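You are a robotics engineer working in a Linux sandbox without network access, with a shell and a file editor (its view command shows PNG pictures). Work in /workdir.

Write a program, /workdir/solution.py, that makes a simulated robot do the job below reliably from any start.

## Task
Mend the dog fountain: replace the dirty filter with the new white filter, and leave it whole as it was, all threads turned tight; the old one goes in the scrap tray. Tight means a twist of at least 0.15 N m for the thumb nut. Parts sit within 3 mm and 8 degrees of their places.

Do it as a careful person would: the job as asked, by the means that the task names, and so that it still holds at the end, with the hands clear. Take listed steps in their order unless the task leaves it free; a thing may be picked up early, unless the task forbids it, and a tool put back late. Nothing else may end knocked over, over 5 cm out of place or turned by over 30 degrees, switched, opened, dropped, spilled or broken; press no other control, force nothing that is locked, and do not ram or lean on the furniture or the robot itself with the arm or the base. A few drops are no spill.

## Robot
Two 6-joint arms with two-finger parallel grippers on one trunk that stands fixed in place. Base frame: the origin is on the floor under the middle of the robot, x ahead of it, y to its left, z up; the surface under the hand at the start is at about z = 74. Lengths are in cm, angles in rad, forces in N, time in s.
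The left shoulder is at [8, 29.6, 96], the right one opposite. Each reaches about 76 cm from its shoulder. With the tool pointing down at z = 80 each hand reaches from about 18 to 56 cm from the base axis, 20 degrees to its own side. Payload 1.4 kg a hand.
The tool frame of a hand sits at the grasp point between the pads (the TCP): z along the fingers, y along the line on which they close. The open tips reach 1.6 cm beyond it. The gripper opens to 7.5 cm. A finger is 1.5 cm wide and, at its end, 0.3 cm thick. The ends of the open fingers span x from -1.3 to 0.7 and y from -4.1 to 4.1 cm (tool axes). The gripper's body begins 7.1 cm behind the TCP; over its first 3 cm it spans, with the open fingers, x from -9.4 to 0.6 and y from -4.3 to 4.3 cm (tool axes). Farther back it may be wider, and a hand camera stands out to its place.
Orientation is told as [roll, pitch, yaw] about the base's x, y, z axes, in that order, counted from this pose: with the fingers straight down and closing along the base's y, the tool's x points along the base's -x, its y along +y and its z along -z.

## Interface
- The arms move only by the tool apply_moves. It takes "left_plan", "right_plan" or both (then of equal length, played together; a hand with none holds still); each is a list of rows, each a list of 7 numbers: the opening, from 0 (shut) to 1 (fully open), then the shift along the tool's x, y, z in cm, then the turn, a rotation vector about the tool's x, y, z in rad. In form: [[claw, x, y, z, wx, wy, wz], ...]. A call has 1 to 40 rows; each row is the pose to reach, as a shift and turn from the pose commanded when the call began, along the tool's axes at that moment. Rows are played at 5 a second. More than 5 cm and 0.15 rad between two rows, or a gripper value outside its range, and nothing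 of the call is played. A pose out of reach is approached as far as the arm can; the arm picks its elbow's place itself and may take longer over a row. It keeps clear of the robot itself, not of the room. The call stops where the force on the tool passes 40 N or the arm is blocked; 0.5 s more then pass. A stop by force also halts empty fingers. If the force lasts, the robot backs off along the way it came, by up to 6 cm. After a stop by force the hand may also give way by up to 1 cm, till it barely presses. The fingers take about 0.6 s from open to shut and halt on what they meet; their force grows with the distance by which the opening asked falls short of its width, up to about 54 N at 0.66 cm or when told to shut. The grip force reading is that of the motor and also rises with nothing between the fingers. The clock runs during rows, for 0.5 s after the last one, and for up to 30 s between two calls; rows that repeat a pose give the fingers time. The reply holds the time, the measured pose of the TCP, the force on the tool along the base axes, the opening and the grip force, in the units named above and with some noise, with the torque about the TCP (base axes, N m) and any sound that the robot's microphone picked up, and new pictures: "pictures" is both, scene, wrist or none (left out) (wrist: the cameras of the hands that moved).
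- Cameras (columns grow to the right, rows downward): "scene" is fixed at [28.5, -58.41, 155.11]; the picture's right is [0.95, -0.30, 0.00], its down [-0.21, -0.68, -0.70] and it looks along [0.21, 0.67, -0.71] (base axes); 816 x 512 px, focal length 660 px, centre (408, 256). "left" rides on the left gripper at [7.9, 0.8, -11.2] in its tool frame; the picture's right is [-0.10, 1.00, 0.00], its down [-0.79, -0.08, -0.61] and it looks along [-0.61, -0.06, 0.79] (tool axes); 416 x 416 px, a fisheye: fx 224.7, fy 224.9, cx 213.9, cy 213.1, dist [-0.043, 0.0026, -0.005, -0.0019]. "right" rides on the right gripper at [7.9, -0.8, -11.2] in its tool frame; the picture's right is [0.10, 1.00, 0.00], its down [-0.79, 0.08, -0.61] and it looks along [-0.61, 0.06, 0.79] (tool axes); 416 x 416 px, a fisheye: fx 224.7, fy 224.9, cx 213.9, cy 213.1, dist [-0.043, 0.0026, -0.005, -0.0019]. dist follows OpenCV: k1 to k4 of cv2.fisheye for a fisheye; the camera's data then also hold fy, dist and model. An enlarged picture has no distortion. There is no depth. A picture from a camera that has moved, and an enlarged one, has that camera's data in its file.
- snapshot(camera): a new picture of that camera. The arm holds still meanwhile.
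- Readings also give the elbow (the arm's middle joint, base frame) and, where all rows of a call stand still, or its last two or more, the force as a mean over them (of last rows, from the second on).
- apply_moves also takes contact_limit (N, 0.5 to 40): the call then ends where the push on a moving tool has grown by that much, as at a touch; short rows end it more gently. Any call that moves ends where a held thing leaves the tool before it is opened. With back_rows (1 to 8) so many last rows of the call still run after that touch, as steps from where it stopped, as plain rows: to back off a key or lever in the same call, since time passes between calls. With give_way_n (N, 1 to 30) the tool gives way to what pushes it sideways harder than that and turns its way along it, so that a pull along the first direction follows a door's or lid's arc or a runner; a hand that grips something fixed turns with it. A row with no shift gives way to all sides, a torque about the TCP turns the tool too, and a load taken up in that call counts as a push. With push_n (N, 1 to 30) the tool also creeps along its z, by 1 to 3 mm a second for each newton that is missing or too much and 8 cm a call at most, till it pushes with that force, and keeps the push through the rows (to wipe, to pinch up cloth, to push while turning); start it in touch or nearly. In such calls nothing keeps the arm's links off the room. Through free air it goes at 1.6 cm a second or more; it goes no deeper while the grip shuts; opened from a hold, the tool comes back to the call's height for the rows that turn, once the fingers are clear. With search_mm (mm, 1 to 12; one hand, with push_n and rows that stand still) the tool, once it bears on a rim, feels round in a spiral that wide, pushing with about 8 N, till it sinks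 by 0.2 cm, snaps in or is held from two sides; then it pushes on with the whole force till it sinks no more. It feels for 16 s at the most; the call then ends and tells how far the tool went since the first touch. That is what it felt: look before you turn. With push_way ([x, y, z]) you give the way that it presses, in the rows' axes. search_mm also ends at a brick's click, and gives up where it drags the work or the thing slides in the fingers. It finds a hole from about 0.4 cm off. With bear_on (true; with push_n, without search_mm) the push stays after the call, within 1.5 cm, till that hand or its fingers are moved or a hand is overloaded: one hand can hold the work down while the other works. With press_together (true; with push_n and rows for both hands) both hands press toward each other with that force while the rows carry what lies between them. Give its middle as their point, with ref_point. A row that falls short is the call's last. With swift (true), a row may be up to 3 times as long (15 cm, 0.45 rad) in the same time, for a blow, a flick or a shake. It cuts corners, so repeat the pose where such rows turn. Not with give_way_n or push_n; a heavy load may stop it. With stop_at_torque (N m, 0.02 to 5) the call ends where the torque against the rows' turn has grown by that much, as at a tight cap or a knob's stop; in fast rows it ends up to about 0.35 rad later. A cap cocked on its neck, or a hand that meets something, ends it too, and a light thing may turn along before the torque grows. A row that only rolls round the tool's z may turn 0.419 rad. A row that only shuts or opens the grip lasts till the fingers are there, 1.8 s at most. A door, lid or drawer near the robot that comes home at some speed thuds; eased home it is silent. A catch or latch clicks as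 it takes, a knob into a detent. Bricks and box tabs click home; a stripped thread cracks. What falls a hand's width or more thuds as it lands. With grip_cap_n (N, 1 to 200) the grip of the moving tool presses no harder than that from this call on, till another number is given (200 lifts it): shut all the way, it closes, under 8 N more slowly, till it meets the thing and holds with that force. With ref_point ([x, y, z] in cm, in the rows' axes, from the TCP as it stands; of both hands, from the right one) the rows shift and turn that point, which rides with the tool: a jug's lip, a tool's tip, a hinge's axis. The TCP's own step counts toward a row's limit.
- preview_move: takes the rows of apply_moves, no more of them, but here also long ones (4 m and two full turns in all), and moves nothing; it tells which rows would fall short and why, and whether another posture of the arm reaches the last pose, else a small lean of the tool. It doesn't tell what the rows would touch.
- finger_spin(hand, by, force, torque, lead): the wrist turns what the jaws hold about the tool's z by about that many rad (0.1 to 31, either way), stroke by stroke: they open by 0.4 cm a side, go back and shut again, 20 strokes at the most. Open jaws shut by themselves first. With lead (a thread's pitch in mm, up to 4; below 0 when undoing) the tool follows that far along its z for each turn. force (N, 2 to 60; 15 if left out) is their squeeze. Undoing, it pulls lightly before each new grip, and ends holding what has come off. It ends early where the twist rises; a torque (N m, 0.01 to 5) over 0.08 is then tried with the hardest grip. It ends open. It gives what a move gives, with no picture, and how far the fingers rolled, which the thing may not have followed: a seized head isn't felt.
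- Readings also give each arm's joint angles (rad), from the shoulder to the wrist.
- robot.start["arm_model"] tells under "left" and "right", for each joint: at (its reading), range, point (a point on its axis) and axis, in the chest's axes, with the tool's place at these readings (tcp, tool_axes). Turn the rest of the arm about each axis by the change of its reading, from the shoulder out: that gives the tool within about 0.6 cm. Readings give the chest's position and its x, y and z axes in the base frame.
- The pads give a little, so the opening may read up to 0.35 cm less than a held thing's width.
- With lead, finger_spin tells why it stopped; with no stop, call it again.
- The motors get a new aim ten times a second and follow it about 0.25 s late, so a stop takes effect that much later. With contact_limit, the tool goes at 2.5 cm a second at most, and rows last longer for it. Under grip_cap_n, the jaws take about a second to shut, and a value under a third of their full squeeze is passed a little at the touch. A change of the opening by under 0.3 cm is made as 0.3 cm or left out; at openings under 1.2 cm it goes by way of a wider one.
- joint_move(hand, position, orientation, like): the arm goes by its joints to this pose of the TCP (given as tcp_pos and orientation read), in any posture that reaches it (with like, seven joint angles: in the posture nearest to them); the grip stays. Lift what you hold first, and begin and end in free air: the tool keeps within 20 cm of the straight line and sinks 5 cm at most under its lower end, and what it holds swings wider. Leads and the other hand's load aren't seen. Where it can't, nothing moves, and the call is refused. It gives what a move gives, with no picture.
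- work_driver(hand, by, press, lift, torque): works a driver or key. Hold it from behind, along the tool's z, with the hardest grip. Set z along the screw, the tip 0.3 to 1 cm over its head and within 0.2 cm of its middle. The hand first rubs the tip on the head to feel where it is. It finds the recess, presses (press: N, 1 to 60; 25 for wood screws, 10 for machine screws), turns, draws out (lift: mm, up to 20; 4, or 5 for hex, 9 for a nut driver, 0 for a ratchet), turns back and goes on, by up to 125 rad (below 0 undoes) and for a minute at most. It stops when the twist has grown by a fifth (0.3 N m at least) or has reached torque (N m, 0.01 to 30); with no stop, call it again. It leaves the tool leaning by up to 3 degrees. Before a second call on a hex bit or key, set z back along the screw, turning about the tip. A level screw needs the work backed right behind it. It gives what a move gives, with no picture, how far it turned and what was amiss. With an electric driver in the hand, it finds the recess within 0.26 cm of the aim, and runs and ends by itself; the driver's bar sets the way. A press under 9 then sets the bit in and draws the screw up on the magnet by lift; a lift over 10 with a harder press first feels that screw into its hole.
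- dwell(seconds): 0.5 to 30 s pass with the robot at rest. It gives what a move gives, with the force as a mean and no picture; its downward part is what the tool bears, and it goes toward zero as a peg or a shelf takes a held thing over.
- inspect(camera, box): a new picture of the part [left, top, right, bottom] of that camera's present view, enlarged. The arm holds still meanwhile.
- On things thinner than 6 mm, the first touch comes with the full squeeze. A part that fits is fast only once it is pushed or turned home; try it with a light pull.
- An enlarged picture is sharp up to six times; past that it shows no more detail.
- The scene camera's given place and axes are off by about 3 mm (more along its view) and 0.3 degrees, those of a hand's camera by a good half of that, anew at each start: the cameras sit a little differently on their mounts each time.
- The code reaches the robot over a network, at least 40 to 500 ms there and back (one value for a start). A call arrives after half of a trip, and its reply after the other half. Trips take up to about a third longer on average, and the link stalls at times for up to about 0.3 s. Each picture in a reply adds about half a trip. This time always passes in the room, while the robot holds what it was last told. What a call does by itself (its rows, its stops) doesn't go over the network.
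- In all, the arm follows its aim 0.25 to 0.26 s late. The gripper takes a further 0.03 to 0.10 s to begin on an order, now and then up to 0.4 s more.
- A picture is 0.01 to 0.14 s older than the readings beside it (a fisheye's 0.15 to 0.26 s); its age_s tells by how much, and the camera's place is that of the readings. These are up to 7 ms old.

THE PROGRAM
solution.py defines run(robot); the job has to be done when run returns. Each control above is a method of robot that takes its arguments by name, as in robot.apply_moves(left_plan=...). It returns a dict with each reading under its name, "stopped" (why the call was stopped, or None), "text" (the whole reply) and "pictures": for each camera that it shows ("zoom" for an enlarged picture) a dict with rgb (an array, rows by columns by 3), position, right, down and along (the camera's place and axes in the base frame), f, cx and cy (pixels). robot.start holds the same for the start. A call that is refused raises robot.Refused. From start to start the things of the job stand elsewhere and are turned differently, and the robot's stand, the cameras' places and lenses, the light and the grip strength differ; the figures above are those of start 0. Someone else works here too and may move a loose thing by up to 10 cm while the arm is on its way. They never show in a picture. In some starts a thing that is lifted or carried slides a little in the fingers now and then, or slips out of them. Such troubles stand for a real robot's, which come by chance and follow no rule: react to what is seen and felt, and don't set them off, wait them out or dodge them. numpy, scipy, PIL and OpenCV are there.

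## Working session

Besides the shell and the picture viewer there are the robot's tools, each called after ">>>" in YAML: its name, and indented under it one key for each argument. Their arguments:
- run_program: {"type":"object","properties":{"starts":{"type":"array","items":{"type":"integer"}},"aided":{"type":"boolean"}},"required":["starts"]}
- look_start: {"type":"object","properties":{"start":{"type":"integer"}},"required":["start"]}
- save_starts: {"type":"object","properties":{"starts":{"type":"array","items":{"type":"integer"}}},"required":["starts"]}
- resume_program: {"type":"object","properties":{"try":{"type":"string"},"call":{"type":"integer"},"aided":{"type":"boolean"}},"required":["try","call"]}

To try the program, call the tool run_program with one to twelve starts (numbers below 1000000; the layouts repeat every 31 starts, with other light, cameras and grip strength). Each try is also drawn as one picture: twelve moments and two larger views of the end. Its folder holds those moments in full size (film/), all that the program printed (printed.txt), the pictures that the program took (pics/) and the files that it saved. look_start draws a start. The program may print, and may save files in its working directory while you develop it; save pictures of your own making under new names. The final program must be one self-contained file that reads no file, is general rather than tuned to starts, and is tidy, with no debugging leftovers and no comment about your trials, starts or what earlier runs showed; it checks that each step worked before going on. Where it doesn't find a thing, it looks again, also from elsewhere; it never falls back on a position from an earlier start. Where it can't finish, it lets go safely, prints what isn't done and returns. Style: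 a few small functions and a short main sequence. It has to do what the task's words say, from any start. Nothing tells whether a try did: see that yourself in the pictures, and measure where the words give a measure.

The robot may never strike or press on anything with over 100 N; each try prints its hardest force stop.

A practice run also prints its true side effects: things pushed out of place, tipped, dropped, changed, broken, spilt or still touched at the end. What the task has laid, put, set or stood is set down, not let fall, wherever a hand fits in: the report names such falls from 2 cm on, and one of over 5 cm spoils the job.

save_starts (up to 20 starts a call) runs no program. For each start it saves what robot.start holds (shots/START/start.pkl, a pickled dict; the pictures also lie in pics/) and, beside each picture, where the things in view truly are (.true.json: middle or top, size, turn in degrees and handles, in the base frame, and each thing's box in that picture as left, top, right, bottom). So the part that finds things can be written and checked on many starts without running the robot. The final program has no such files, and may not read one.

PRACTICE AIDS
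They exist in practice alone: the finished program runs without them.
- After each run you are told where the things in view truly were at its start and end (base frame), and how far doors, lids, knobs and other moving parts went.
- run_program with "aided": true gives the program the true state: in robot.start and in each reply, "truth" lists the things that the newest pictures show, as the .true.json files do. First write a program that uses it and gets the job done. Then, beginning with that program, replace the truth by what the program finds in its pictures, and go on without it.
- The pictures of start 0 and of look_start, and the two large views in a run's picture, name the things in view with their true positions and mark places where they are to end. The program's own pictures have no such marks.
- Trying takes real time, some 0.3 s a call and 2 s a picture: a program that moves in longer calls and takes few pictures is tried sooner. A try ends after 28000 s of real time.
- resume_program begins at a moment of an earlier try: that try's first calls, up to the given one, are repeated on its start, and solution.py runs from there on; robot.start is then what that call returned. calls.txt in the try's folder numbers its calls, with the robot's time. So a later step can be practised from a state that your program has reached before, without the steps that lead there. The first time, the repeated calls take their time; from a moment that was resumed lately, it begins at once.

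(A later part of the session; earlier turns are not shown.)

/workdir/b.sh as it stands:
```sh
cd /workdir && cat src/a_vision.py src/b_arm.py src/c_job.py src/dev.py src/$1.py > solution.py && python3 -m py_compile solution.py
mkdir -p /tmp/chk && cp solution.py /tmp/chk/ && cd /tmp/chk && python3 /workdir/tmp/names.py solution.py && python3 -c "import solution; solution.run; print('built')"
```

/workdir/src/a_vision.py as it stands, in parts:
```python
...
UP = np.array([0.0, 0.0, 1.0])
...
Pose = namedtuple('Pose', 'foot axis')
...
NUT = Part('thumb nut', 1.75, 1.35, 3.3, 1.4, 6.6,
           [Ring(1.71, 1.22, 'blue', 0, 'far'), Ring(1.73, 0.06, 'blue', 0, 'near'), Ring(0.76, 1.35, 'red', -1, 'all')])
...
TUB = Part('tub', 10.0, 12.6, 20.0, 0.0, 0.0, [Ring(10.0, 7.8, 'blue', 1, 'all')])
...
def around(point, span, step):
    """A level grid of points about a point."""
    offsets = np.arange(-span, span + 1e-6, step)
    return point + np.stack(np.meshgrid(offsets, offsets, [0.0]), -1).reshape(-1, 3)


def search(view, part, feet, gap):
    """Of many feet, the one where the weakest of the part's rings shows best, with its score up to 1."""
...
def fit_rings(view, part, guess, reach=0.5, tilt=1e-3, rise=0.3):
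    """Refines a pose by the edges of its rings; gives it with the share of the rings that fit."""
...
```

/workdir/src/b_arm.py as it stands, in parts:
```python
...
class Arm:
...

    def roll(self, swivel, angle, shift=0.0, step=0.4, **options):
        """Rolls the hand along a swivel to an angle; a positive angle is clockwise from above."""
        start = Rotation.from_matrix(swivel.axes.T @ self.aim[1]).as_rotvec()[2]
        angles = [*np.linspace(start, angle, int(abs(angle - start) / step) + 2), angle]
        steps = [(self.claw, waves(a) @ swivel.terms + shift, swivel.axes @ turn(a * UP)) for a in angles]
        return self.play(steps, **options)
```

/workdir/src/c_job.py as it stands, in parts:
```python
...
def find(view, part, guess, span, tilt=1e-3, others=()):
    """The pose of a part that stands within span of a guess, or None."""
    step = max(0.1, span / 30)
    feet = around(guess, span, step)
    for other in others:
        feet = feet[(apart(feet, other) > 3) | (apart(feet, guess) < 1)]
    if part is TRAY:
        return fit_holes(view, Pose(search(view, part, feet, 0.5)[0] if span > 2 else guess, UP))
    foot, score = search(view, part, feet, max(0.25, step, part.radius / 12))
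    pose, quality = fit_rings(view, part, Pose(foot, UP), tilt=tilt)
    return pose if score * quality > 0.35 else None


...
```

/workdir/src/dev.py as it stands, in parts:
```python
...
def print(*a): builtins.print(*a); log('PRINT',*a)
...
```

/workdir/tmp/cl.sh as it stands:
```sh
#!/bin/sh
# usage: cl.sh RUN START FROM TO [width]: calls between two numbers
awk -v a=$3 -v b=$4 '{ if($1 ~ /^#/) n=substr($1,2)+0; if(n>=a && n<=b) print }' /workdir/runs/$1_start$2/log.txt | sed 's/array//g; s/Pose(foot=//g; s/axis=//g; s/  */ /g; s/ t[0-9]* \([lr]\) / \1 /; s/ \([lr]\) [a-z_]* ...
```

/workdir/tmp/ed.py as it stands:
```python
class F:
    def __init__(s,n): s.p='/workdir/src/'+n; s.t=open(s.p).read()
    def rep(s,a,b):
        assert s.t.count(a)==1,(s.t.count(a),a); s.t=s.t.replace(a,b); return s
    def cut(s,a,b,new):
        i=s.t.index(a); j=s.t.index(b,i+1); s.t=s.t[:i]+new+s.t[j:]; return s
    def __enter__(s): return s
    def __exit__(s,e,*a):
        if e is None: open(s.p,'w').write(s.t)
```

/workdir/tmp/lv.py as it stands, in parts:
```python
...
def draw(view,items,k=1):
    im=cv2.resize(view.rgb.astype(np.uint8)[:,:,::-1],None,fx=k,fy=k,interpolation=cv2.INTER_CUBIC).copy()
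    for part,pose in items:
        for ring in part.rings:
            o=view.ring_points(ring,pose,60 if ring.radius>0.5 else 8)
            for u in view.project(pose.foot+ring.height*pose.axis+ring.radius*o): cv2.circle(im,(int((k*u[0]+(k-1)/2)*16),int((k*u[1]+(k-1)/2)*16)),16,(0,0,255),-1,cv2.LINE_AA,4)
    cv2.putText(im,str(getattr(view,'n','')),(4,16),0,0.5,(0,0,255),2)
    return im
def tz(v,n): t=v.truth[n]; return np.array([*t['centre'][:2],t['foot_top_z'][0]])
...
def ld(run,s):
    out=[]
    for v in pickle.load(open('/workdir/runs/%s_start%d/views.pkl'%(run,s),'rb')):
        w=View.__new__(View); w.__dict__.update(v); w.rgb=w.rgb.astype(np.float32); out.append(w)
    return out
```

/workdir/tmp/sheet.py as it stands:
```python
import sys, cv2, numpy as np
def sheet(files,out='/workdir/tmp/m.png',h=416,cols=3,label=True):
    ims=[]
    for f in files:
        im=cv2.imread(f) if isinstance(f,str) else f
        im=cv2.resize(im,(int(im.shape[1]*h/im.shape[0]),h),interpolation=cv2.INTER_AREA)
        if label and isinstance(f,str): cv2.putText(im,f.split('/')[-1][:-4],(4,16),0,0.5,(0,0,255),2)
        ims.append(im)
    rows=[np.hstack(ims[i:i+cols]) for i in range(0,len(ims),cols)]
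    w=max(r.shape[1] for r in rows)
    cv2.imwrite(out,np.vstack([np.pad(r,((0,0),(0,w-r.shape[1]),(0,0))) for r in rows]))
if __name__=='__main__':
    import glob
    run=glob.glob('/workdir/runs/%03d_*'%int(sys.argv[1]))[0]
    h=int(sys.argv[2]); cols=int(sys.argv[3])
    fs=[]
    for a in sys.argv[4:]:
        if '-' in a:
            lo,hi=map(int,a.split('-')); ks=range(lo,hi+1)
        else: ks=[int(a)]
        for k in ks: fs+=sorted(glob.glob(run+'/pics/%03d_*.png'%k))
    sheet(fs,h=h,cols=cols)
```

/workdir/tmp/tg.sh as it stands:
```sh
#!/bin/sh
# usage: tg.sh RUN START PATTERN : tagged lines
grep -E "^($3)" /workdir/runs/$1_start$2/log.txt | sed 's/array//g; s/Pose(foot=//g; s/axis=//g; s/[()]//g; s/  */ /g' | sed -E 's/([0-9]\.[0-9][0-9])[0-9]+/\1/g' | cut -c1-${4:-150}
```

>>> run_program:
  starts: [29,5,21,18,1,15,27,3]
  aided: true

```text
start 29: the program ran to its end; ended at 673 s after 451 calls; force stops 0; side effects: none; picture: runs/029_start29/film.png
truly, at the start (base frame, cm): fountain tub middle [53.5, 37.0, 80.3], turned -33.0 degrees; white filter middle [35.7, 21.8, 75.5], turned 0.0 degrees; steel drinking tray middle [53.5, 37.0, 82.7], turned -33.0 degrees; fountain spout middle [53.5, 37.0, 86.1], turned -33.0 degrees; scrap top [40.6, -10.5, 74.4], turned -83.0 degrees; scrap tray middle [40.6, -10.5, 75.5], turned -83.0 degrees; china owl middle [48.5, 4.0, 78.6], turned -79.0 degrees; china duck middle [36.5, 62.0, 77.6], turned -86.0 degrees
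truly, at the end (base frame, cm): fountain tub middle [47.2, 29.3, 80.3], turned -33.0 degrees; white filter middle [36.1, 11.4, 75.5], turned -17.0 degrees; steel drinking tray middle [57.9, 51.5, 75.7], turned -9.0 degrees; thumb nut middle [47.2, 29.3, 81.3], turned -33.0 degrees; fountain spout middle [34.4, 41.4, 75.5], turned -8.0 degrees; dirty filter middle [47.2, 29.3, 79.1], turned -33.0 degrees; scrap top [40.6, -10.5, 74.4], turned -83.0 degrees; china duck middle [36.5, 62.0, 77.6], turned -86.0 degrees; scrap tray middle [40.6, -10.5, 75.5], turned -83.0 degrees; china owl middle [48.5, 4.0, 78.6], turned -79.0 degrees
Trouble: apply_moves was refused: row 5 steps farther than a row can; nothing moved.
Trouble: apply_moves was refused: row 5 steps farther than a row can; nothing moved.
Trouble: apply_moves was refused: row 6 steps farther than a row can; nothing moved.
Trouble: apply_moves was refused: row 5 steps farther than a row can; nothing moved.
Not done: take the thumb nut off; take the dirty filter off; put the dirty filter in the scrap tray; fit the white filter; fit the thumb nut; fit the drinking tray; fit the spout; put the fountain back.

start 5: the program ran to its end; ended at 585 s after 401 calls; force stops 0; side effects: none; picture: runs/029_start5/film.png
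truly, at the start (base frame, cm): fountain tub middle [48.8, 36.9, 80.3], turned -121.0 degrees; white filter middle [38.0, 15.6, 75.5], turned 145.0 degrees; steel drinking tray middle [48.8, 36.9, 82.7], turned -121.0 degrees; fountain spout middle [48.8, 36.9, 86.1], turned -121.0 degrees; scrap top [55.0, -4.7, 74.4], turned -121.0 degrees; scrap tray middle [55.0, -4.7, 75.5], turned -121.0 degrees; china duck middle [36.5, 67.0, 77.6], turned -86.0 degrees; china owl middle [48.5, 9.0, 78.6], turned -79.0 degrees
truly, at the end (base frame, cm): fountain tub middle [44.0, 31.0, 80.3], turned -121.0 degrees; white filter middle [38.0, 15.6, 75.5], turned 145.0 degrees; steel drinking tray middle [55.0, 54.1, 75.7], turned -87.0 degrees; thumb nut middle [44.0, 31.0, 81.3], turned -121.0 degrees; fountain spout middle [31.9, 44.1, 75.5], turned -93.0 degrees; dirty filter middle [44.0, 31.0, 79.1], turned -121.0 degrees; scrap top [55.0, -4.7, 74.4], turned -121.0 degrees; china duck middle [36.5, 67.0, 77.6], turned -86.0 degrees; china owl middle [48.5, 9.0, 78.6], turned -79.0 degrees
Trouble: apply_moves was refused: row 4 steps farther than a row can; nothing moved.
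Trouble: apply_moves was refused: row 4 steps farther than a row can; nothing moved.
Trouble: apply_moves was refused: row 3 steps farther than a row can; nothing moved.
Trouble: apply_moves was refused: row 4 steps farther than a row can; nothing moved.
Not done: take the thumb nut off; take the dirty filter off; put the dirty filter in the scrap tray; fit the white filter; fit the thumb nut; fit the drinking tray; fit the spout; put the fountain back.

start 21: the program ran to its end; ended at 583 s after 404 calls; force stops 0; side effects: none; picture: runs/029_start21/film.png
truly, at the start (base frame, cm): fountain tub middle [56.1, 19.4, 80.3], turned -59.0 degrees; white filter middle [45.6, -19.6, 75.5], turned 135.0 degrees; steel drinking tray middle [56.1, 19.4, 82.7], turned -59.0 degrees; fountain spout middle [56.1, 19.4, 86.1], turned -59.0 degrees; scrap top [61.1, -20.4, 74.4], turned -117.0 degrees; china owl middle [53.5, -6.0, 78.6], turned -79.0 degrees; china duck middle [41.5, 51.9, 77.6], turned -86.0 degrees; scrap tray middle [61.1, -20.4, 75.5], turned -117.0 degrees
truly, at the end (base frame, cm): fountain tub middle [47.5, 22.5, 80.3], turned -59.0 degrees; white filter middle [45.6, -19.6, 75.5], turned 135.0 degrees; steel drinking tray middle [59.7, 43.7, 75.7], turned -35.0 degrees; thumb nut middle [47.5, 22.5, 81.3], turned -59.0 degrees; fountain spout middle [36.1, 36.7, 75.5], turned -36.0 degrees; dirty filter middle [47.5, 22.5, 79.1], turned -59.0 degrees; scrap top [61.1, -20.4, 74.4], turned -117.0 degrees; china duck middle [41.5, 51.9, 77.6], turned -86.0 degrees
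Trouble: apply_moves was refused: row 6 steps farther than a row can; nothing moved.
Trouble: apply_moves was refused: row 4 steps farther than a row can; nothing moved.
Trouble: apply_moves was refused: row 4 steps farther than a row can; nothing moved.
Trouble: apply_moves was refused: row 5 steps farther than a row can; nothing moved.
Not done: take the thumb nut off; take the dirty filter off; put the dirty filter in the scrap tray; fit the white filter; fit the thumb nut; fit the drinking tray; fit the spout; put the fountain back.

start 18: the program ran to its end; ended at 608 s after 410 calls; force stops 0; side effects: none; picture: runs/029_start18/film.png
truly, at the start (base frame, cm): fountain tub middle [56.0, 13.3, 80.3], turned -27.0 degrees; white filter middle [41.6, -5.4, 75.5], turned -81.0 degrees; steel drinking tray middle [56.0, 13.3, 82.7], turned -27.0 degrees; fountain spout middle [56.0, 13.3, 86.1], turned -27.0 degrees; scrap top [47.4, -26.4, 74.4], turned -83.0 degrees; china duck middle [41.5, 46.9, 77.6], turned -86.0 degrees; china owl middle [53.5, -11.0, 78.6], turned -79.0 degrees; scrap tray middle [47.4, -26.4, 75.5], turned -83.0 degrees
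truly, at the end (base frame, cm): fountain tub middle [46.0, 16.5, 80.3], turned -29.0 degrees; white filter middle [41.6, -5.4, 75.5], turned -81.0 degrees; steel drinking tray middle [59.4, 43.3, 75.7], turned 4.0 degrees; thumb nut middle [46.0, 16.5, 81.3], turned -28.0 degrees; fountain spout middle [37.1, 33.0, 75.5], turned -5.0 degrees; dirty filter middle [46.0, 16.5, 79.1], turned -28.0 degrees; scrap top [47.4, -26.4, 74.4], turned -83.0 degrees; china duck middle [41.5, 46.9, 77.6], turned -86.0 degrees; scrap tray middle [47.4, -26.4, 75.5], turned -83.0 degrees; china owl middle [53.5, -11.0, 78.6], turned -79.0 degrees
Trouble: apply_moves was refused: row 3 steps farther than a row can; nothing moved.
Trouble: apply_moves was refused: row 2 steps farther than a row can; nothing moved.
Trouble: apply_moves was refused: row 3 steps farther than a row can; nothing moved.
Trouble: apply_moves was refused: row 4 steps farther than a row can; nothing moved.
Not done: take the thumb nut off; take the dirty filter off; put the dirty filter in the scrap tray; fit the white filter; fit the thumb nut; fit the drinking tray; fit the spout; put the fountain back.

start 1: the program ran to its end; ended at 601 s after 426 calls; force stops 0; side effects: none; picture: runs/029_start1/film.png
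truly, at the start (base frame, cm): fountain tub middle [52.5, 17.8, 80.3], turned -134.0 degrees; white filter middle [45.5, -5.3, 75.5], turned -163.0 degrees; steel drinking tray middle [52.5, 17.8, 82.7], turned -134.0 degrees; fountain spout middle [52.5, 17.8, 86.1], turned -134.0 degrees; scrap top [65.8, -8.5, 74.4], turned -62.0 degrees; china owl middle [53.5, -6.0, 78.6], turned -79.0 degrees; china duck middle [41.5, 51.9, 77.6], turned -86.0 degrees
truly, at the end (base frame, cm): fountain tub middle [46.6, 19.3, 80.3], turned -134.0 degrees; white filter middle [45.5, -5.3, 75.5], turned -163.0 degrees; steel drinking tray middle [58.7, 44.3, 75.7], turned -99.0 degrees; thumb nut middle [46.6, 19.3, 81.3], turned -134.0 degrees; fountain spout middle [36.7, 34.8, 75.5], turned -111.0 degrees; dirty filter middle [46.6, 19.3, 79.1], turned -134.0 degrees; scrap top [65.8, -8.5, 74.4], turned -62.0 degrees; china duck middle [41.5, 51.9, 77.6], turned -86.0 degrees
Trouble: apply_moves was refused: row 4 steps farther than a row can; nothing moved.
Trouble: apply_moves was refused: row 5 steps farther than a row can; nothing moved.
Trouble: apply_moves was refused: row 5 steps farther than a row can; nothing moved.
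Trouble: apply_moves was refused: row 4 steps farther than a row can; nothing moved.
Not done: take the thumb nut off; take the dirty filter off; put the dirty filter in the scrap tray; fit the white filter; fit the thumb nut; fit the drinking tray; fit the spout; put the fountain back.

start 15: the program ran to its end; ended at 1516 s after 1039 calls; force stops 0; side effects: none; picture: runs/029_start15/film.png
truly, at the start (base frame, cm): fountain tub middle [51.2, 26.6, 80.3], turned -115.0 degrees; white filter middle [49.1, 8.5, 75.5], turned 95.0 degrees; steel drinking tray middle [51.2, 26.6, 82.7], turned -115.0 degrees; fountain spout middle [51.2, 26.6, 86.1], turned -115.0 degrees; scrap top [66.9, -16.7, 74.4], turned -77.0 degrees; china owl middle [53.5, -1.0, 78.6], turned -79.0 degrees; china duck middle [41.5, 56.9, 77.6], turned -86.0 degrees
truly, at the end (base frame, cm): fountain tub middle [50.5, 26.7, 80.3], turned -153.0 degrees; steel drinking tray middle [50.5, 26.7, 82.7], turned -117.0 degrees; fountain spout middle [50.5, 26.7, 86.1], turned -116.0 degrees; dirty filter middle [66.9, -17.3, 75.9], turned -166.0 degrees; scrap top [66.9, -16.7, 74.4], turned -77.0 degrees; china duck middle [41.5, 56.9, 77.6], turned -86.0 degrees
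The fountain is mended.

start 27: the program ran to its end; ended at 626 s after 421 calls; force stops 0; side effects: none; picture: runs/029_start27/film.png
truly, at the start (base frame, cm): fountain tub middle [52.2, 20.1, 80.3], turned -119.0 degrees; white filter middle [47.0, 1.6, 75.5], turned 163.0 degrees; steel drinking tray middle [52.2, 20.1, 82.7], turned -119.0 degrees; fountain spout middle [52.2, 20.1, 86.1], turned -119.0 degrees; scrap top [62.6, -16.5, 74.4], turned -59.0 degrees; china owl middle [48.5, -6.0, 78.6], turned -79.0 degrees; china duck middle [36.5, 51.9, 77.6], turned -86.0 degrees; scrap tray middle [62.6, -16.5, 75.5], turned -59.0 degrees
truly, at the end (base frame, cm): fountain tub middle [44.9, 22.5, 80.3], turned -119.0 degrees; white filter middle [47.0, 1.6, 75.5], turned 163.0 degrees; steel drinking tray middle [55.4, 48.8, 75.7], turned -90.0 degrees; thumb nut middle [44.9, 22.5, 81.3], turned -119.0 degrees; fountain spout middle [34.6, 38.4, 75.5], turned -93.0 degrees; dirty filter middle [44.9, 22.5, 79.1], turned -119.0 degrees; scrap top [62.6, -16.5, 74.4], turned -59.0 degrees; china duck middle [36.5, 51.9, 77.6], turned -86.0 degrees; china owl middle [48.5, -6.0, 78.6], turned -79.0 degrees
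Trouble: apply_moves was refused: row 6 steps farther than a row can; nothing moved.
Trouble: apply_moves was refused: row 6 steps farther than a row can; nothing moved.
Trouble: apply_moves was refused: row 6 steps farther than a row can; nothing moved.
Trouble: apply_moves was refused: row 6 steps farther than a row can; nothing moved.
Not done: take the thumb nut off; take the dirty filter off; put the dirty filter in the scrap tray; fit the white filter; fit the thumb nut; fit the drinking tray; fit the spout; put the fountain back.

start 3: the program ran to its end; ended at 576 s after 414 calls; force stops 0; side effects: none; picture: runs/029_start3/film.png
truly, at the start (base frame, cm): fountain tub middle [56.6, 18.4, 80.3], turned -117.0 degrees; white filter middle [36.9, 7.2, 75.5], turned -40.0 degrees; steel drinking tray middle [56.6, 18.4, 82.7], turned -117.0 degrees; fountain spout middle [56.6, 18.4, 86.1], turned -117.0 degrees; scrap top [57.0, -18.7, 74.4], turned -87.0 degrees; china owl middle [48.5, -1.0, 78.6], turned -79.0 degrees; china duck middle [36.5, 56.9, 77.6], turned -86.0 degrees; scrap tray middle [57.0, -18.7, 75.5], turned -87.0 degrees
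truly, at the end (base frame, cm): fountain tub middle [47.3, 21.5, 80.3], turned -117.0 degrees; white filter middle [36.9, 7.2, 75.5], turned -40.0 degrees; steel drinking tray middle [58.3, 44.0, 75.7], turned -93.0 degrees; thumb nut middle [47.3, 21.5, 81.3], turned -117.0 degrees; fountain spout middle [34.1, 34.2, 75.5], turned -97.0 degrees; dirty filter middle [47.3, 21.5, 79.1], turned -117.0 degrees; scrap top [57.0, -18.7, 74.4], turned -87.0 degrees; china duck middle [36.5, 56.9, 77.6], turned -86.0 degrees; scrap tray middle [57.0, -18.7, 75.5], turned -87.0 degrees
Trouble: apply_moves was refused: row 3 steps farther than a row can; nothing moved.
Trouble: apply_moves was refused: row 3 steps farther than a row can; nothing moved.
Trouble: apply_moves was refused: row 3 steps farther than a row can; nothing moved.
Trouble: apply_moves was refused: row 3 steps farther than a row can; nothing moved.
Not done: take the thumb nut off; take the dirty filter off; put the dirty filter in the scrap tray; fit the white filter; fit the thumb nut; fit the drinking tray; fit the spout; put the fountain back.
```

```bash
cd /workdir && sed -i 's/shift=0.0, step=0.4, \*\*options/shift=0.0, step=0.14, **options/' src/b_arm.py && sh b.sh none && tmp/tg.sh 029 15 'OFF|SCRAP|PUT|HEIGHT|SEAT' 130
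```

```text
built
HEIGHT spout -0.09 spout [47.5, 26.8] z84.5 y-115 t0
PUT spout [37.5 42.5 74. ] 0.0
PUT drinking tray [60.5 46.5 74. ] 0.0
OFF [ 0.11 -0.43] tub [47.6, 26.9] z74.0 y-115 t0 | nut [47.6, 26.9] z80.6 y-115 t0
OFF [-0.04 0.01] tub [47.6, 26.9] z74.0 y-115 t0 | nut [47.6, 26.9] z80.6 y-115 t0
OFF [-0.06 0.48] tub [47.6, 26.9] z74.0 y-115 t0 | nut [47.6, 26.9] z80.6 y-115 t0
OFF [0.09 0.03] tub [47.6, 26.9] z74.0 y-115 t0 | nut [47.6, 26.9] z80.6 y-115 t0
OFF [-0. 0.13] tub [47.5, 26.8] z74.0 y-117 t0 | nut [47.5, 26.8] z80.7 y74 t0
OFF [-0.36 0. ] tub [47.2, 26.7] z74.0 y-119 t0 | nut [47.2, 26.7] z80.8 y-87 t0
OFF [-0.22 -0.08] tub [47.3, 26.7] z74.0 y-116 t0 | nut [47.3, 26.7] z80.9 y116 t0
OFF [-0.28 -0.17] tub [47.3, 26.6] z74.0 y-117 t0 | nut [47.3, 26.6] z81.0 y-46 t0
OFF [-0.4 -0.18] tub [47.2, 26.5] z74.0 y-118 t0 | nut [47.2, 26.5] z81.1 y160 t0
OFF [-0.36 -0.3 ] tub [47.2, 26.5] z74.0 y-117 t0 | nut [47.2, 26.5] z81.3 y-2 t0
OFF [-0.24 -0.5 ] tub [47.4, 26.2] z74.0 y-116 t0 | nut [47.4, 26.2] z81.4 y-155 t0
OFF [-0.21 -0.56] tub [47.4, 26.2] z74.0 y-115 t0 | nut [47.4, 26.2] z81.5 y42 t0
OFF [-0.11 -0.57] tub [47.5, 26.2] z74.0 y-115 t0 | nut [47.5, 26.2] z81.6 y-109 t0
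OFF [ 0.17 -0.34] tub [47.7, 26.4] z74.0 y-111 t0 | nut [47.7, 26.4] z81.7 y89 t0
OFF [-0.1 -0.28] tub [47.5, 26.4] z74.0 y-112 t0 | nut [47.5, 26.4] z81.8 y-64 t0
OFF [-0.01 -0.33] tub [47.5, 26.4] z74.0 y-112 t0 | nut [47.5, 26.4] z81.8 y135 t0
OFF [-0.01 -0.34] tub [47.5, 26.4] z74.0 y-112 t0 | nut [47.5, 26.5] z81.8 y-21 t0
HEIGHT thumb nut 1.09 nut [47.5, 26.4] z81.8 y177 t0
PUT thumb nut [37. -0.5 74. ] 0.0
HEIGHT dirty filter 0.09 old [47.6, 26.4] z77.6 y-112 t0
PUT dirty filter [37. 11.5 74. ] 0.0
SCRAP [ 67.77 -17.04 74. ] [ 66.97 -17.34 74. ] [66.9, -16.7, 74.4]
SCRAP [ 66.97 -17.34 74.4 ] [ 66.95 -17.31 74. ] [66.9, -16.7, 74.4]
PUT dirty filter [ 66.95 -17.31 74.4 ] 0.0
SCRAPPED [ 68.57, -17.48, 72.99], [ 0., -0., 1.] 0.45 old [66.9, -17.3] z74.4 y-166 t0
SEAT white filter 0.07
HEIGHT white filter -0.09 new [47.5, 26.5] z77.6 y117 t0
SEAT thumb nut 0.13
OFF [-0.07 -0.16] tub [47.6, 26.5] z74.0 y-112 t0 | nut [47.6, 26.5] z81.8 y177 t0
OFF [-0.35 -0.58] tub [47.6, 26.5] z74.0 y-112 t0 | nut [47.6, 26.5] z81.8 y177 t0
OFF [-0.25 -0.94] tub [47.6, 26.5] z74.0 y-112 t0 | nut [47.6, 26.5] z81.8 y177 t0
OFF [0.09 0.07] tub [47.6, 26.5] z74.0 y-112 t0 | nut [47.6, 26.5] z81.8 y177 t0
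OFF [-0.6 0.29] tub [47.2, 26.2] z74.0 y-116 t0 | nut [47.2, 26.2] z81.7 y-33 t0
OFF [-0.69 1.01] tub [46.8, 26.9] z74.0 y-136 t0 | nut [46.8, 26.9] z81.6 y138 t0
OFF [-0.91 0.96] tub [46.9, 27.0] z74.0 y-137 t0 | nut [46.9, 27.0] z81.5 y-58 t0
OFF [-0.94 0.82] tub [46.5, 26.8] z74.0 y-139 t0 | nut [46.5, 26.8] z81.4 y125 t0
OFF [-0.87 0.69] tub [46.5, 26.7] z74.0 y-141 t0 | nut [46.5, 26.7] z81.3 y-49 t0
OFF [-0.77 0.35] tub [46.7, 26.7] z74.0 y-142 t0 | nut [46.7, 26.7] z81.2 y121 t0
OFF [-0.78 0.73] tub [46.8, 26.7] z74.0 y-142 t0 | nut [46.8, 26.7] z81.1 y-63 t0
OFF [-1.01 0.5 ] tub [46.3, 26.5] z74.0 y-146 t0 | nut [46.3, 26.5] z81.0 y141 t0
OFF [-1.26 0.73] tub [46.1, 26.9] z74.0 y-149 t0 | nut [46.1, 26.9] z80.9 y-28 t0
OFF [-1.18 0.71] tub [46.6, 26.8] z74.0 y-148 t0 | nut [46.6, 26.8] z80.8 y173 t0
OFF [-1.26 0.27] tub [46.2, 26.7] z74.0 y-151 t0 | nut [46.2, 26.7] z80.7 y7 t0
OFF [-1.13 0.46] tub [46.5, 26.8] z74.0 y-149 t0 | nut [46.5, 26.8] z80.6 y-170 t0
OFF [-1.22 0.28] tub [46.3, 26.9] z74.0 y-151 t0 | nut [46.3, 26.9] z80.6 y117 t0
HEIGHT thumb nut -0.20 nut [46.4, 26.8] z80.6 y101 t0
SEAT drinking tray 0.38
HEIGHT drinking tray 0.0 tray [46.4, 26.8] z81.0 y-116 t0
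SEAT spout -0.18
HEIGHT spout 0.0 spout [46.4, 26.8] z84.5 y-116 t0
```

```bash
cd /workdir && n=$(grep -m1 'tighten_nut/trace_swivel' runs/029_start15/log.txt | awk '{print substr($1,2)}'); tmp/cl.sh 029 15 $((n-14)) $((n+34)) 135
```

```text
 #704 l straddle_nut/move [47.9 26.94 83.56] [ 0.6 0.3 -3.6] F [-6.4 0.4 0. ] Tz 0.07 w 6.53 
 #705 l straddle_nut/set_claw [47.92 26.98 83.55] [ 0.5 0.1 -3.6] F [-1.8 0.1 0.8] Tz 0.04 w 4.42 
 #706 l straddle_nut/lower [47.88 26.96 83.37] [ 0.5 0.1 -3.6] F [-0.1 -0.6 1.3] Tz 0.04 w 4.42 
 #707 l straddle_nut/lower [47.96 26.99 83.13] [ 0.5 0. -3.6] F [-0.4 -0.4 1.7] Tz 0.07 w 4.42 
 #708 l straddle_nut/lower [47.92 26.94 82.89] [ 0.4 0. -3.6] F [-0.3 -0.2 2.3] Tz -0.01 w 4.42 
 #709 l straddle_nut/lower [47.92 26.95 82.68] [ 0.4 0.1 -3.6] F [-4.1 -0.1 1. ] Tz 0.06 w 4.42 
 #710 l straddle_nut/lower [47.92 26.99 82.4 ] [ 0.4 0.1 -3.6] F [-0.8 -0.5 2.1] Tz 0.01 w 4.42 
 #711 l straddle_nut/lower [48.01 26.95 82.17] [ 0.4 0. -3.6] F [-0.8 -0.6 1.9] Tz 0.02 w 4.42 
 #712 l straddle_nut/lower [47.97 26.92 81.91] [ 0.3 0. -3.7] F [ 0. -0.7 2. ] Tz 0.02 w 4.42 
 #713 l straddle_nut/lower [48. 26.98 81.84] [ 0.4 -0.1 -3.6] F [ 6.5 -1.1 8.6] Tz 0.03 w 4.42 
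 #714 l straddle_nut/move [47.86 26.86 82.3 ] [ 0.3 0.1 -3.9] F [ 0.5 0.1 -2.6] Tz 0.02 w 4.42 
 #715 l straddle_nut/move [47.83 26.91 82.37] [ 0.3 0.1 -3.7] F [ 2.7 1. -1.9] Tz 0.04 w 4.42 
 #716 l straddle_nut/move [47.95 26.96 82.44] [ 0.3 -0. -3.6] F [-1.5 -1.4 -1.4] Tz 0.05 w 4.42 
 #717 l straddle_nut/set_claw [47.95 27.01 82.44] [ 0.3 -0. -3.6] F [ 6. -0.3 -0.6] Tz 0.05 w 6.53 
 #718 l trace_swivel/roll [47.63 27.09 82.44] [ 0.8 -0.2 94.9] F [ 5.8 -0.4 -0.3] Tz -0.03 w 6.53 
OFF [-0.07 -0.16] tub [47.6, 26.5] z74.0 y-112 t0 | nut [47.6, 26.5] z81.8 y177 t0
 #721 l trace_swivel/roll [48.12 26.98 82.68] [ 0.1 -0.6 -3. ] F [-6.2 0.9 0.3] Tz 0.04 w 6.53 
OFF [-0.35 -0.58] tub [47.6, 26.5] z74.0 y-112 t0 | nut [47.6, 26.5] z81.8 y177 t0
 #724 l trace_swivel/roll [47.64 27.08 82.43] [ -0.8 -0.1 -102.9] F [ 4.1 0.3 -1.3] Tz 0.05 w 6.53 
OFF [-0.25 -0.94] tub [47.6, 26.5] z74.0 y-112 t0 | nut [47.6, 26.5] z81.8 y177 t0
 #727 l grip_nut/roll [47.54 26.84 82.31] [ 0.8 -0.2 95.5] F [ 2.1 -0.6 -2.3] Tz -0.03 w 6.53 
OFF [0.09 0.07] tub [47.6, 26.5] z74.0 y-112 t0 | nut [47.6, 26.5] z81.8 y177 t0
 #730 l tighten_nut/grip_nut [47.58 26.89 82.32] [ 0.8 -0.3 95.7] F [ 0.2 -1.7 -1.5] Tz -0.01 w 6.53 
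 #731 l grip_nut/set_claw [47.6 26.94 82.3 ] [ 0.6 -0.3 95.8] F [ 0.6 -0.6 1. ] Tz -0.03 w 3.4 
 #732 l tighten_nut/grip_nut [47.6 26.94 82.27] [ 0.7 -0.2 95.8] F [-2.2 -0.7 1. ] Tz -0.09 w 3.4 
 #733 l tighten_nut/roll [47.05 25.88 82.15] [ -1.4 -0.9 -102.9] F [-1. -1.8 1.4] Tz 0.06 w 3.2 
 #734 l tighten_nut/ungrip_nut [47.13 25.86 82.25] [ -1.3 -0.9 -103.4] F [-3.9 0.8 -0.8] Tz 0.04 w 3.2 
 #735 l ungrip_nut/set_claw [47.41 25.97 82.36] [ -0.9 -0.4 -103.9] F [ 0.2 -0.2 -2.8] Tz 0.05 w 6.49 
 #736 l grip_nut/roll [47.51 26.87 82.41] [ 0.7 0.2 94.6] F [ 5.5 0.5 -1.4] Tz -0.04 w 6.49 
OFF [-0.6 0.29] tub [47.2, 26.2] z74.0 y-116 t0 | nut [47.2, 26.2] z81.7 y-33 t0
 #739 l tighten_nut/grip_nut [47.32 26.9 82.45] [ 0.8 0.1 95.7] F [ 6.4 -0.3 -1.3] Tz -0.04 w 6.49 
 #740 l grip_nut/set_claw [47.25 26.96 82.41] [ 0.5 -0.1 95.8] F [ 3.4 -0.1 -0.4] Tz -0.05 w 3.3 
 #741 l tighten_nut/grip_nut [47.22 26.9 82.32] [ 0.6 -0.1 95.7] F [3.3 0.7 2.9] Tz -0.09 w 3.3 
 #742 l tighten_nut/roll [45.29 26.57 82.25] [ -4.3 0. -101.3] F [-7.9 -0.9 4.2] Tz 0.16 w 3.23 
 #743 l tighten_nut/ungrip_nut [46.55 26.26 82.32] [ -1.9 -0.3 -103.4] F [-6. 0.4 0.4] Tz 0.05 w 3.2 
 #744 l ungrip_nut/set_claw [46.53 26.26 82.3 ] [ -2. -0.4 -103.3] F [-5. 1.3 0. ] Tz 0.0 w 6.49 
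 #745 l grip_nut/roll [47.41 26.74 82.34] [ 0.8 0.1 94.7] F [ 4.5 0.6 -1.7] Tz -0.03 w 6.49 
OFF [-0.69 1.01] tub [46.8, 26.9] z74.0 y-136 t0 | nut [46.8, 26.9] z81.6 y138 t0
 #748 l tighten_nut/grip_nut [47.18 27.24 82.35] [ 0.7 0.1 96.2] F [ 5.7 0.6 -1.4] Tz 0.03 w 6.49 
 #749 l grip_nut/set_claw [46.98 27.23 82.33] [ 1. 0.1 96.1] F [ 5.7 -0.3 0.3] Tz 0.07 w 3.43 
 #750 l tighten_nut/grip_nut [46.96 27.22 82.24] [ 1.2 0.1 96.1] F [-0.7 -1.1 3.2] Tz 0.04 w 3.43 
 #751 l tighten_nut/roll [46.82 26.72 82.1 ] [ -1.2 0. -103.4] F [ 4.6 -1.3 0.8] Tz 0.04 w 3.43 
 #752 l tighten_nut/ungrip_nut [46.84 26.72 82.16] [ -1.1 0. -103.4] F [ 1.8 0.2 -5.5] Tz 0.08 w 3.43 
```

```bash
cd /workdir && cat > tmp/q.py <<'E'
from lv import *
vs=[v for v in ld('029',15) if v.where[0]=='off_centre' and v.n>700][:8]
ims=[]
for v in vs:
    c=np.array([47.9,26.95,74])
    foot,sc=search(v,TUB,around(c,2,0.1),10/12)
    pose,q=fit_rings(v,TUB,Pose(foot,UP),tilt=0.05)
    t=tz(v,'tub')
    ft,s2=search(v,NUT,np.vstack([around(c+h*UP,1.5,0.1) for h in np.arange(6.4,8.2,0.2)]),0.15)
    pn,qn=fit_rings(v,NUT,Pose(ft,UP),rise=1.0)
    print(v.n,'search',(foot-t),'%.2f'%sc,'fit rim',pose.foot+7.3*pose.axis-t,pose.axis[:2],'%.2f'%q,'nut',pn.foot-tz(v,'nut'),'%.2f'%qn)
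    ims.append(draw(v,[(TUB,pose),(NUT,pn)]))
cv2.imwrite('/workdir/tmp/m.png',np.vstack([np.hstack(ims[i:i+4]) for i in (0,4)]))
E
python3 tmp/q.py
```

```text
720 search [-0.6   0.95  0.  ] 0.85 fit rim [-0.36  0.4   7.29] [-0.03 -0.06] 0.75 nut [-0.71 -1.07  1.  ] 0.34
723 search [ 0.   -0.35  0.  ] 0.89 fit rim [ 0.15 -0.05  7.37] [ 0.01 -0.04] 0.82 nut [-1.93  0.24  1.38] 0.34
726 search [-0.3  -0.35  0.  ] 0.85 fit rim [-0.09 -0.39  7.37] [ 0.01 -0.06] 0.79 nut [ 1.2   0.61 -1.08] 0.35
729 search [-0.6   0.75  0.  ] 0.86 fit rim [0.05 0.42 7.42] [ 0.01 -0.05] 0.82 nut [ 1.67  1.88 -0.71] 0.34
738 search [-0.1   1.35  0.  ] 0.85 fit rim [-0.2   0.94  7.53] [-0.03 -0.01] 0.71 nut [-0.95  0.36 -0.71] 0.41
747 search [0.4  0.95 0.  ] 0.85 fit rim [0.07 0.49 7.53] [ 0.   -0.03] 0.80 nut [ 0.08 -2.13  1.88] 0.36
756 search [-0.1   1.25  0.  ] 0.85 fit rim [-0.11  0.8   7.59] [-0.01  0.01] 0.68 nut [ 0.88  0.18 -0.94] 0.24
765 search [0.2  1.45 0.  ] 0.85 fit rim [0.02 0.92 7.58] [-0.01  0.01] 0.71 nut [ 1.07 -0.87 -1.63] 0.38
```

View /workdir/tmp/m.png

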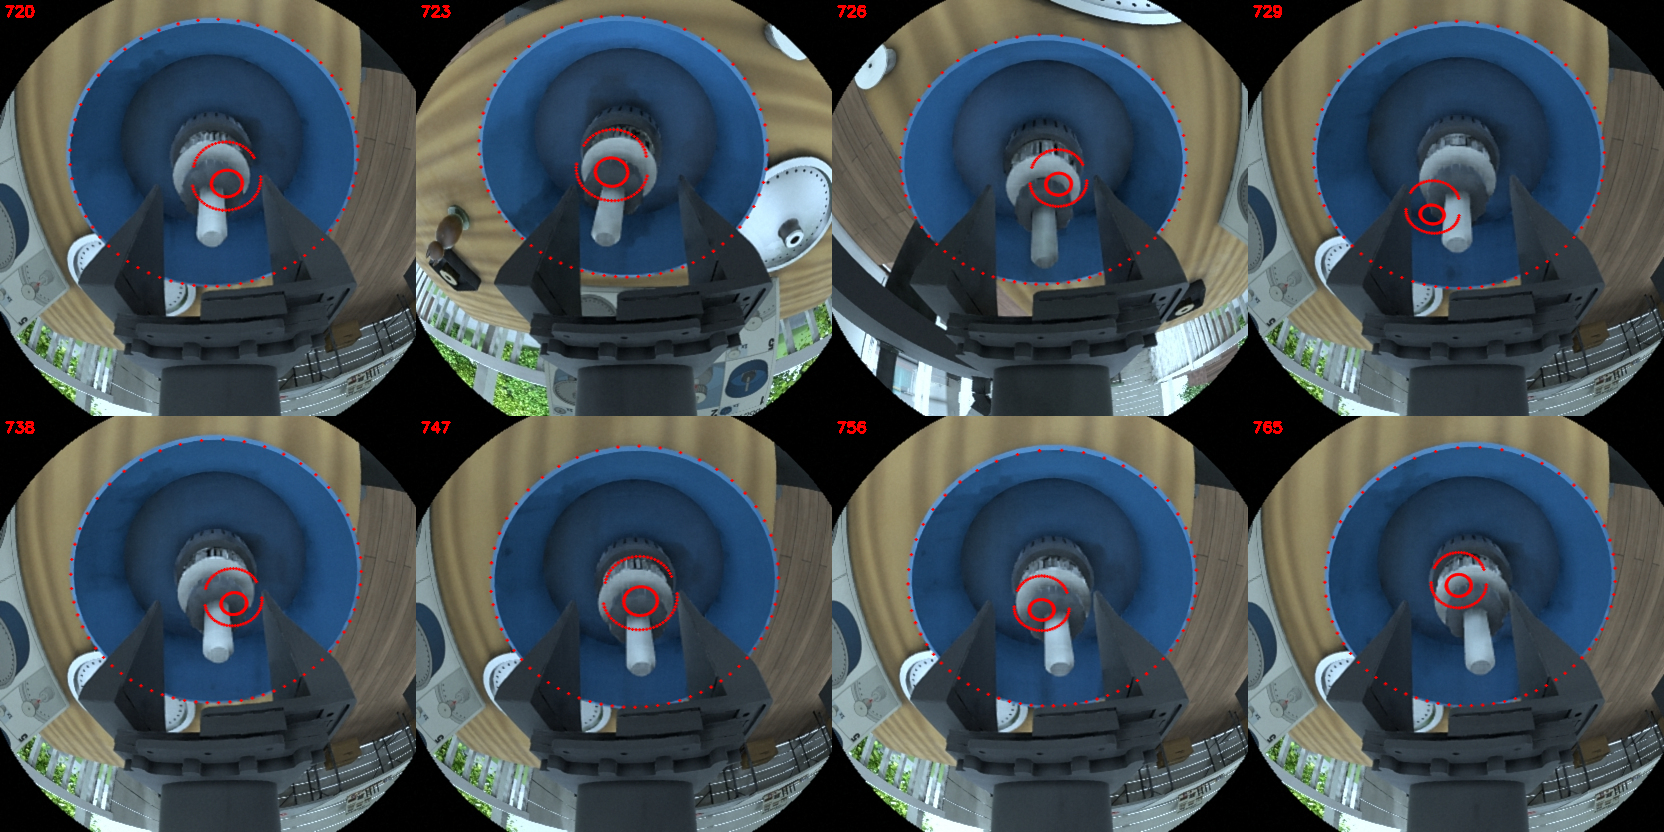

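```bash
cd /workdir && cat > tmp/q.py <<'E'
from lv import *
import collections,time
def A(v,c):
    foot,sc=search(v,TUB,around(c,2,0.1),10/12); return fit_rings(v,TUB,Pose(foot,UP),tilt=0.05)
def B(v,c):
    foot,sc=search(v,TUB,around(c,2,0.1),10/12); return fit_rings(v,TUB,Pose(foot,UP),reach=1.3,tilt=0.05)
def C(v,c):
    foot,sc=search(v,TUB,around(c,2,0.1),10/12); foot,_=search(v,TUB,around(foot,1,0.1),0.2); return fit_rings(v,TUB,Pose(foot,UP),tilt=0.05)
def D(v,c):
    p,q=C(v,c); return fit_rings(v,TUB,p,tilt=0.05)
def E(v,c):
    foot,sc=search(v,TUB,around(c,2,0.1),10/12); p,q=fit_rings(v,TUB,Pose(foot,UP),reach=1.3,tilt=0.01); return fit_rings(v,TUB,p,tilt=0.05)
data=[]
for r,s in [('029',15),('028',29),('028',18),('028',5)]:
    vs=[v for v in ld(r,s) if v.where[0] in('off_centre','probe')]
    data+=[(r,s,v) for v in (vs if r=='029' else vs[::3])]
for f in (A,B,C,D,E):
    g=collections.defaultdict(list); qs=[]; t0=time.time()
    for r,s,v in data:
        t=tz(v,'tub'); p,q=f(v,t+[0.3,-0.2,0]); qs.append(q)
        yaw=int(np.round(np.arctan2(-v.hand[2][1,0],-v.hand[2][0,0])/1.7))
        g[r,s,yaw,v.n>600 and r=='029'].append(np.r_[p.foot+7.3*p.axis-t,p.axis[:2]*57])
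    dev=np.vstack([np.array(a)-np.median(a,0) for a in g.values() if len(a)>2])
    print(f.__name__,'q',np.percentile(qs,[0,10,50]),'sd',dev.std(0),'max',abs(dev).max(0),'t %.2f'%((time.time()-t0)/len(data)))
    print('   ',np.median(g['029',15,1,True],0))
E
python3 tmp/q.py
```

```text
A q [0.62 0.69 0.81] sd [0.12 0.15 0.08 0.56 0.88] max [0.58 0.64 0.62 1.74 4.21] t 0.05
    [ 0.05  0.81  7.54  0.12 -0.26]
B q [0.68 0.77 0.81] sd [0.08 0.08 0.08 0.22 0.22] max [0.59 0.36 0.61 1.11 0.85] t 0.04
    [ 0.06  0.48  7.5   0.21 -2.03]
C q [0.68 0.77 0.81] sd [0.08 0.08 0.08 0.24 0.21] max [0.59 0.36 0.61 1.11 0.76] t 0.04
    [ 0.06  0.48  7.5   0.22 -2.02]
D q [0.68 0.78 0.81] sd [0.08 0.08 0.08 0.24 0.22] max [0.59 0.36 0.61 1.08 0.77] t 0.07
    [ 0.06  0.48  7.5   0.22 -2.03]
E q [0.68 0.77 0.81] sd [0.08 0.08 0.08 0.22 0.21] max [0.59 0.36 0.61 1.08 0.77] t 0.06
    [ 0.06  0.48  7.5   0.22 -2.02]
```

```bash
cd /workdir && cat > tmp/e2.py <<'E'
from ed import F
with F('c_job.py') as f:
    f.rep('''    foot, score = search(view, part, feet, max(0.25, step, part.radius / 12))
    pose, quality = fit_rings(view, part, Pose(foot, UP), tilt=tilt)
''','''    gap = max(0.25, step, part.radius / 12)
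    foot, score = search(view, part, feet, gap)
    pose, quality = fit_rings(view, part, Pose(foot, UP), max(0.5, 1.6 * gap), tilt)
''')
E
PYTHONPATH=tmp:$PYTHONPATH python3 tmp/e2.py && sh b.sh none
```

```text
built
```

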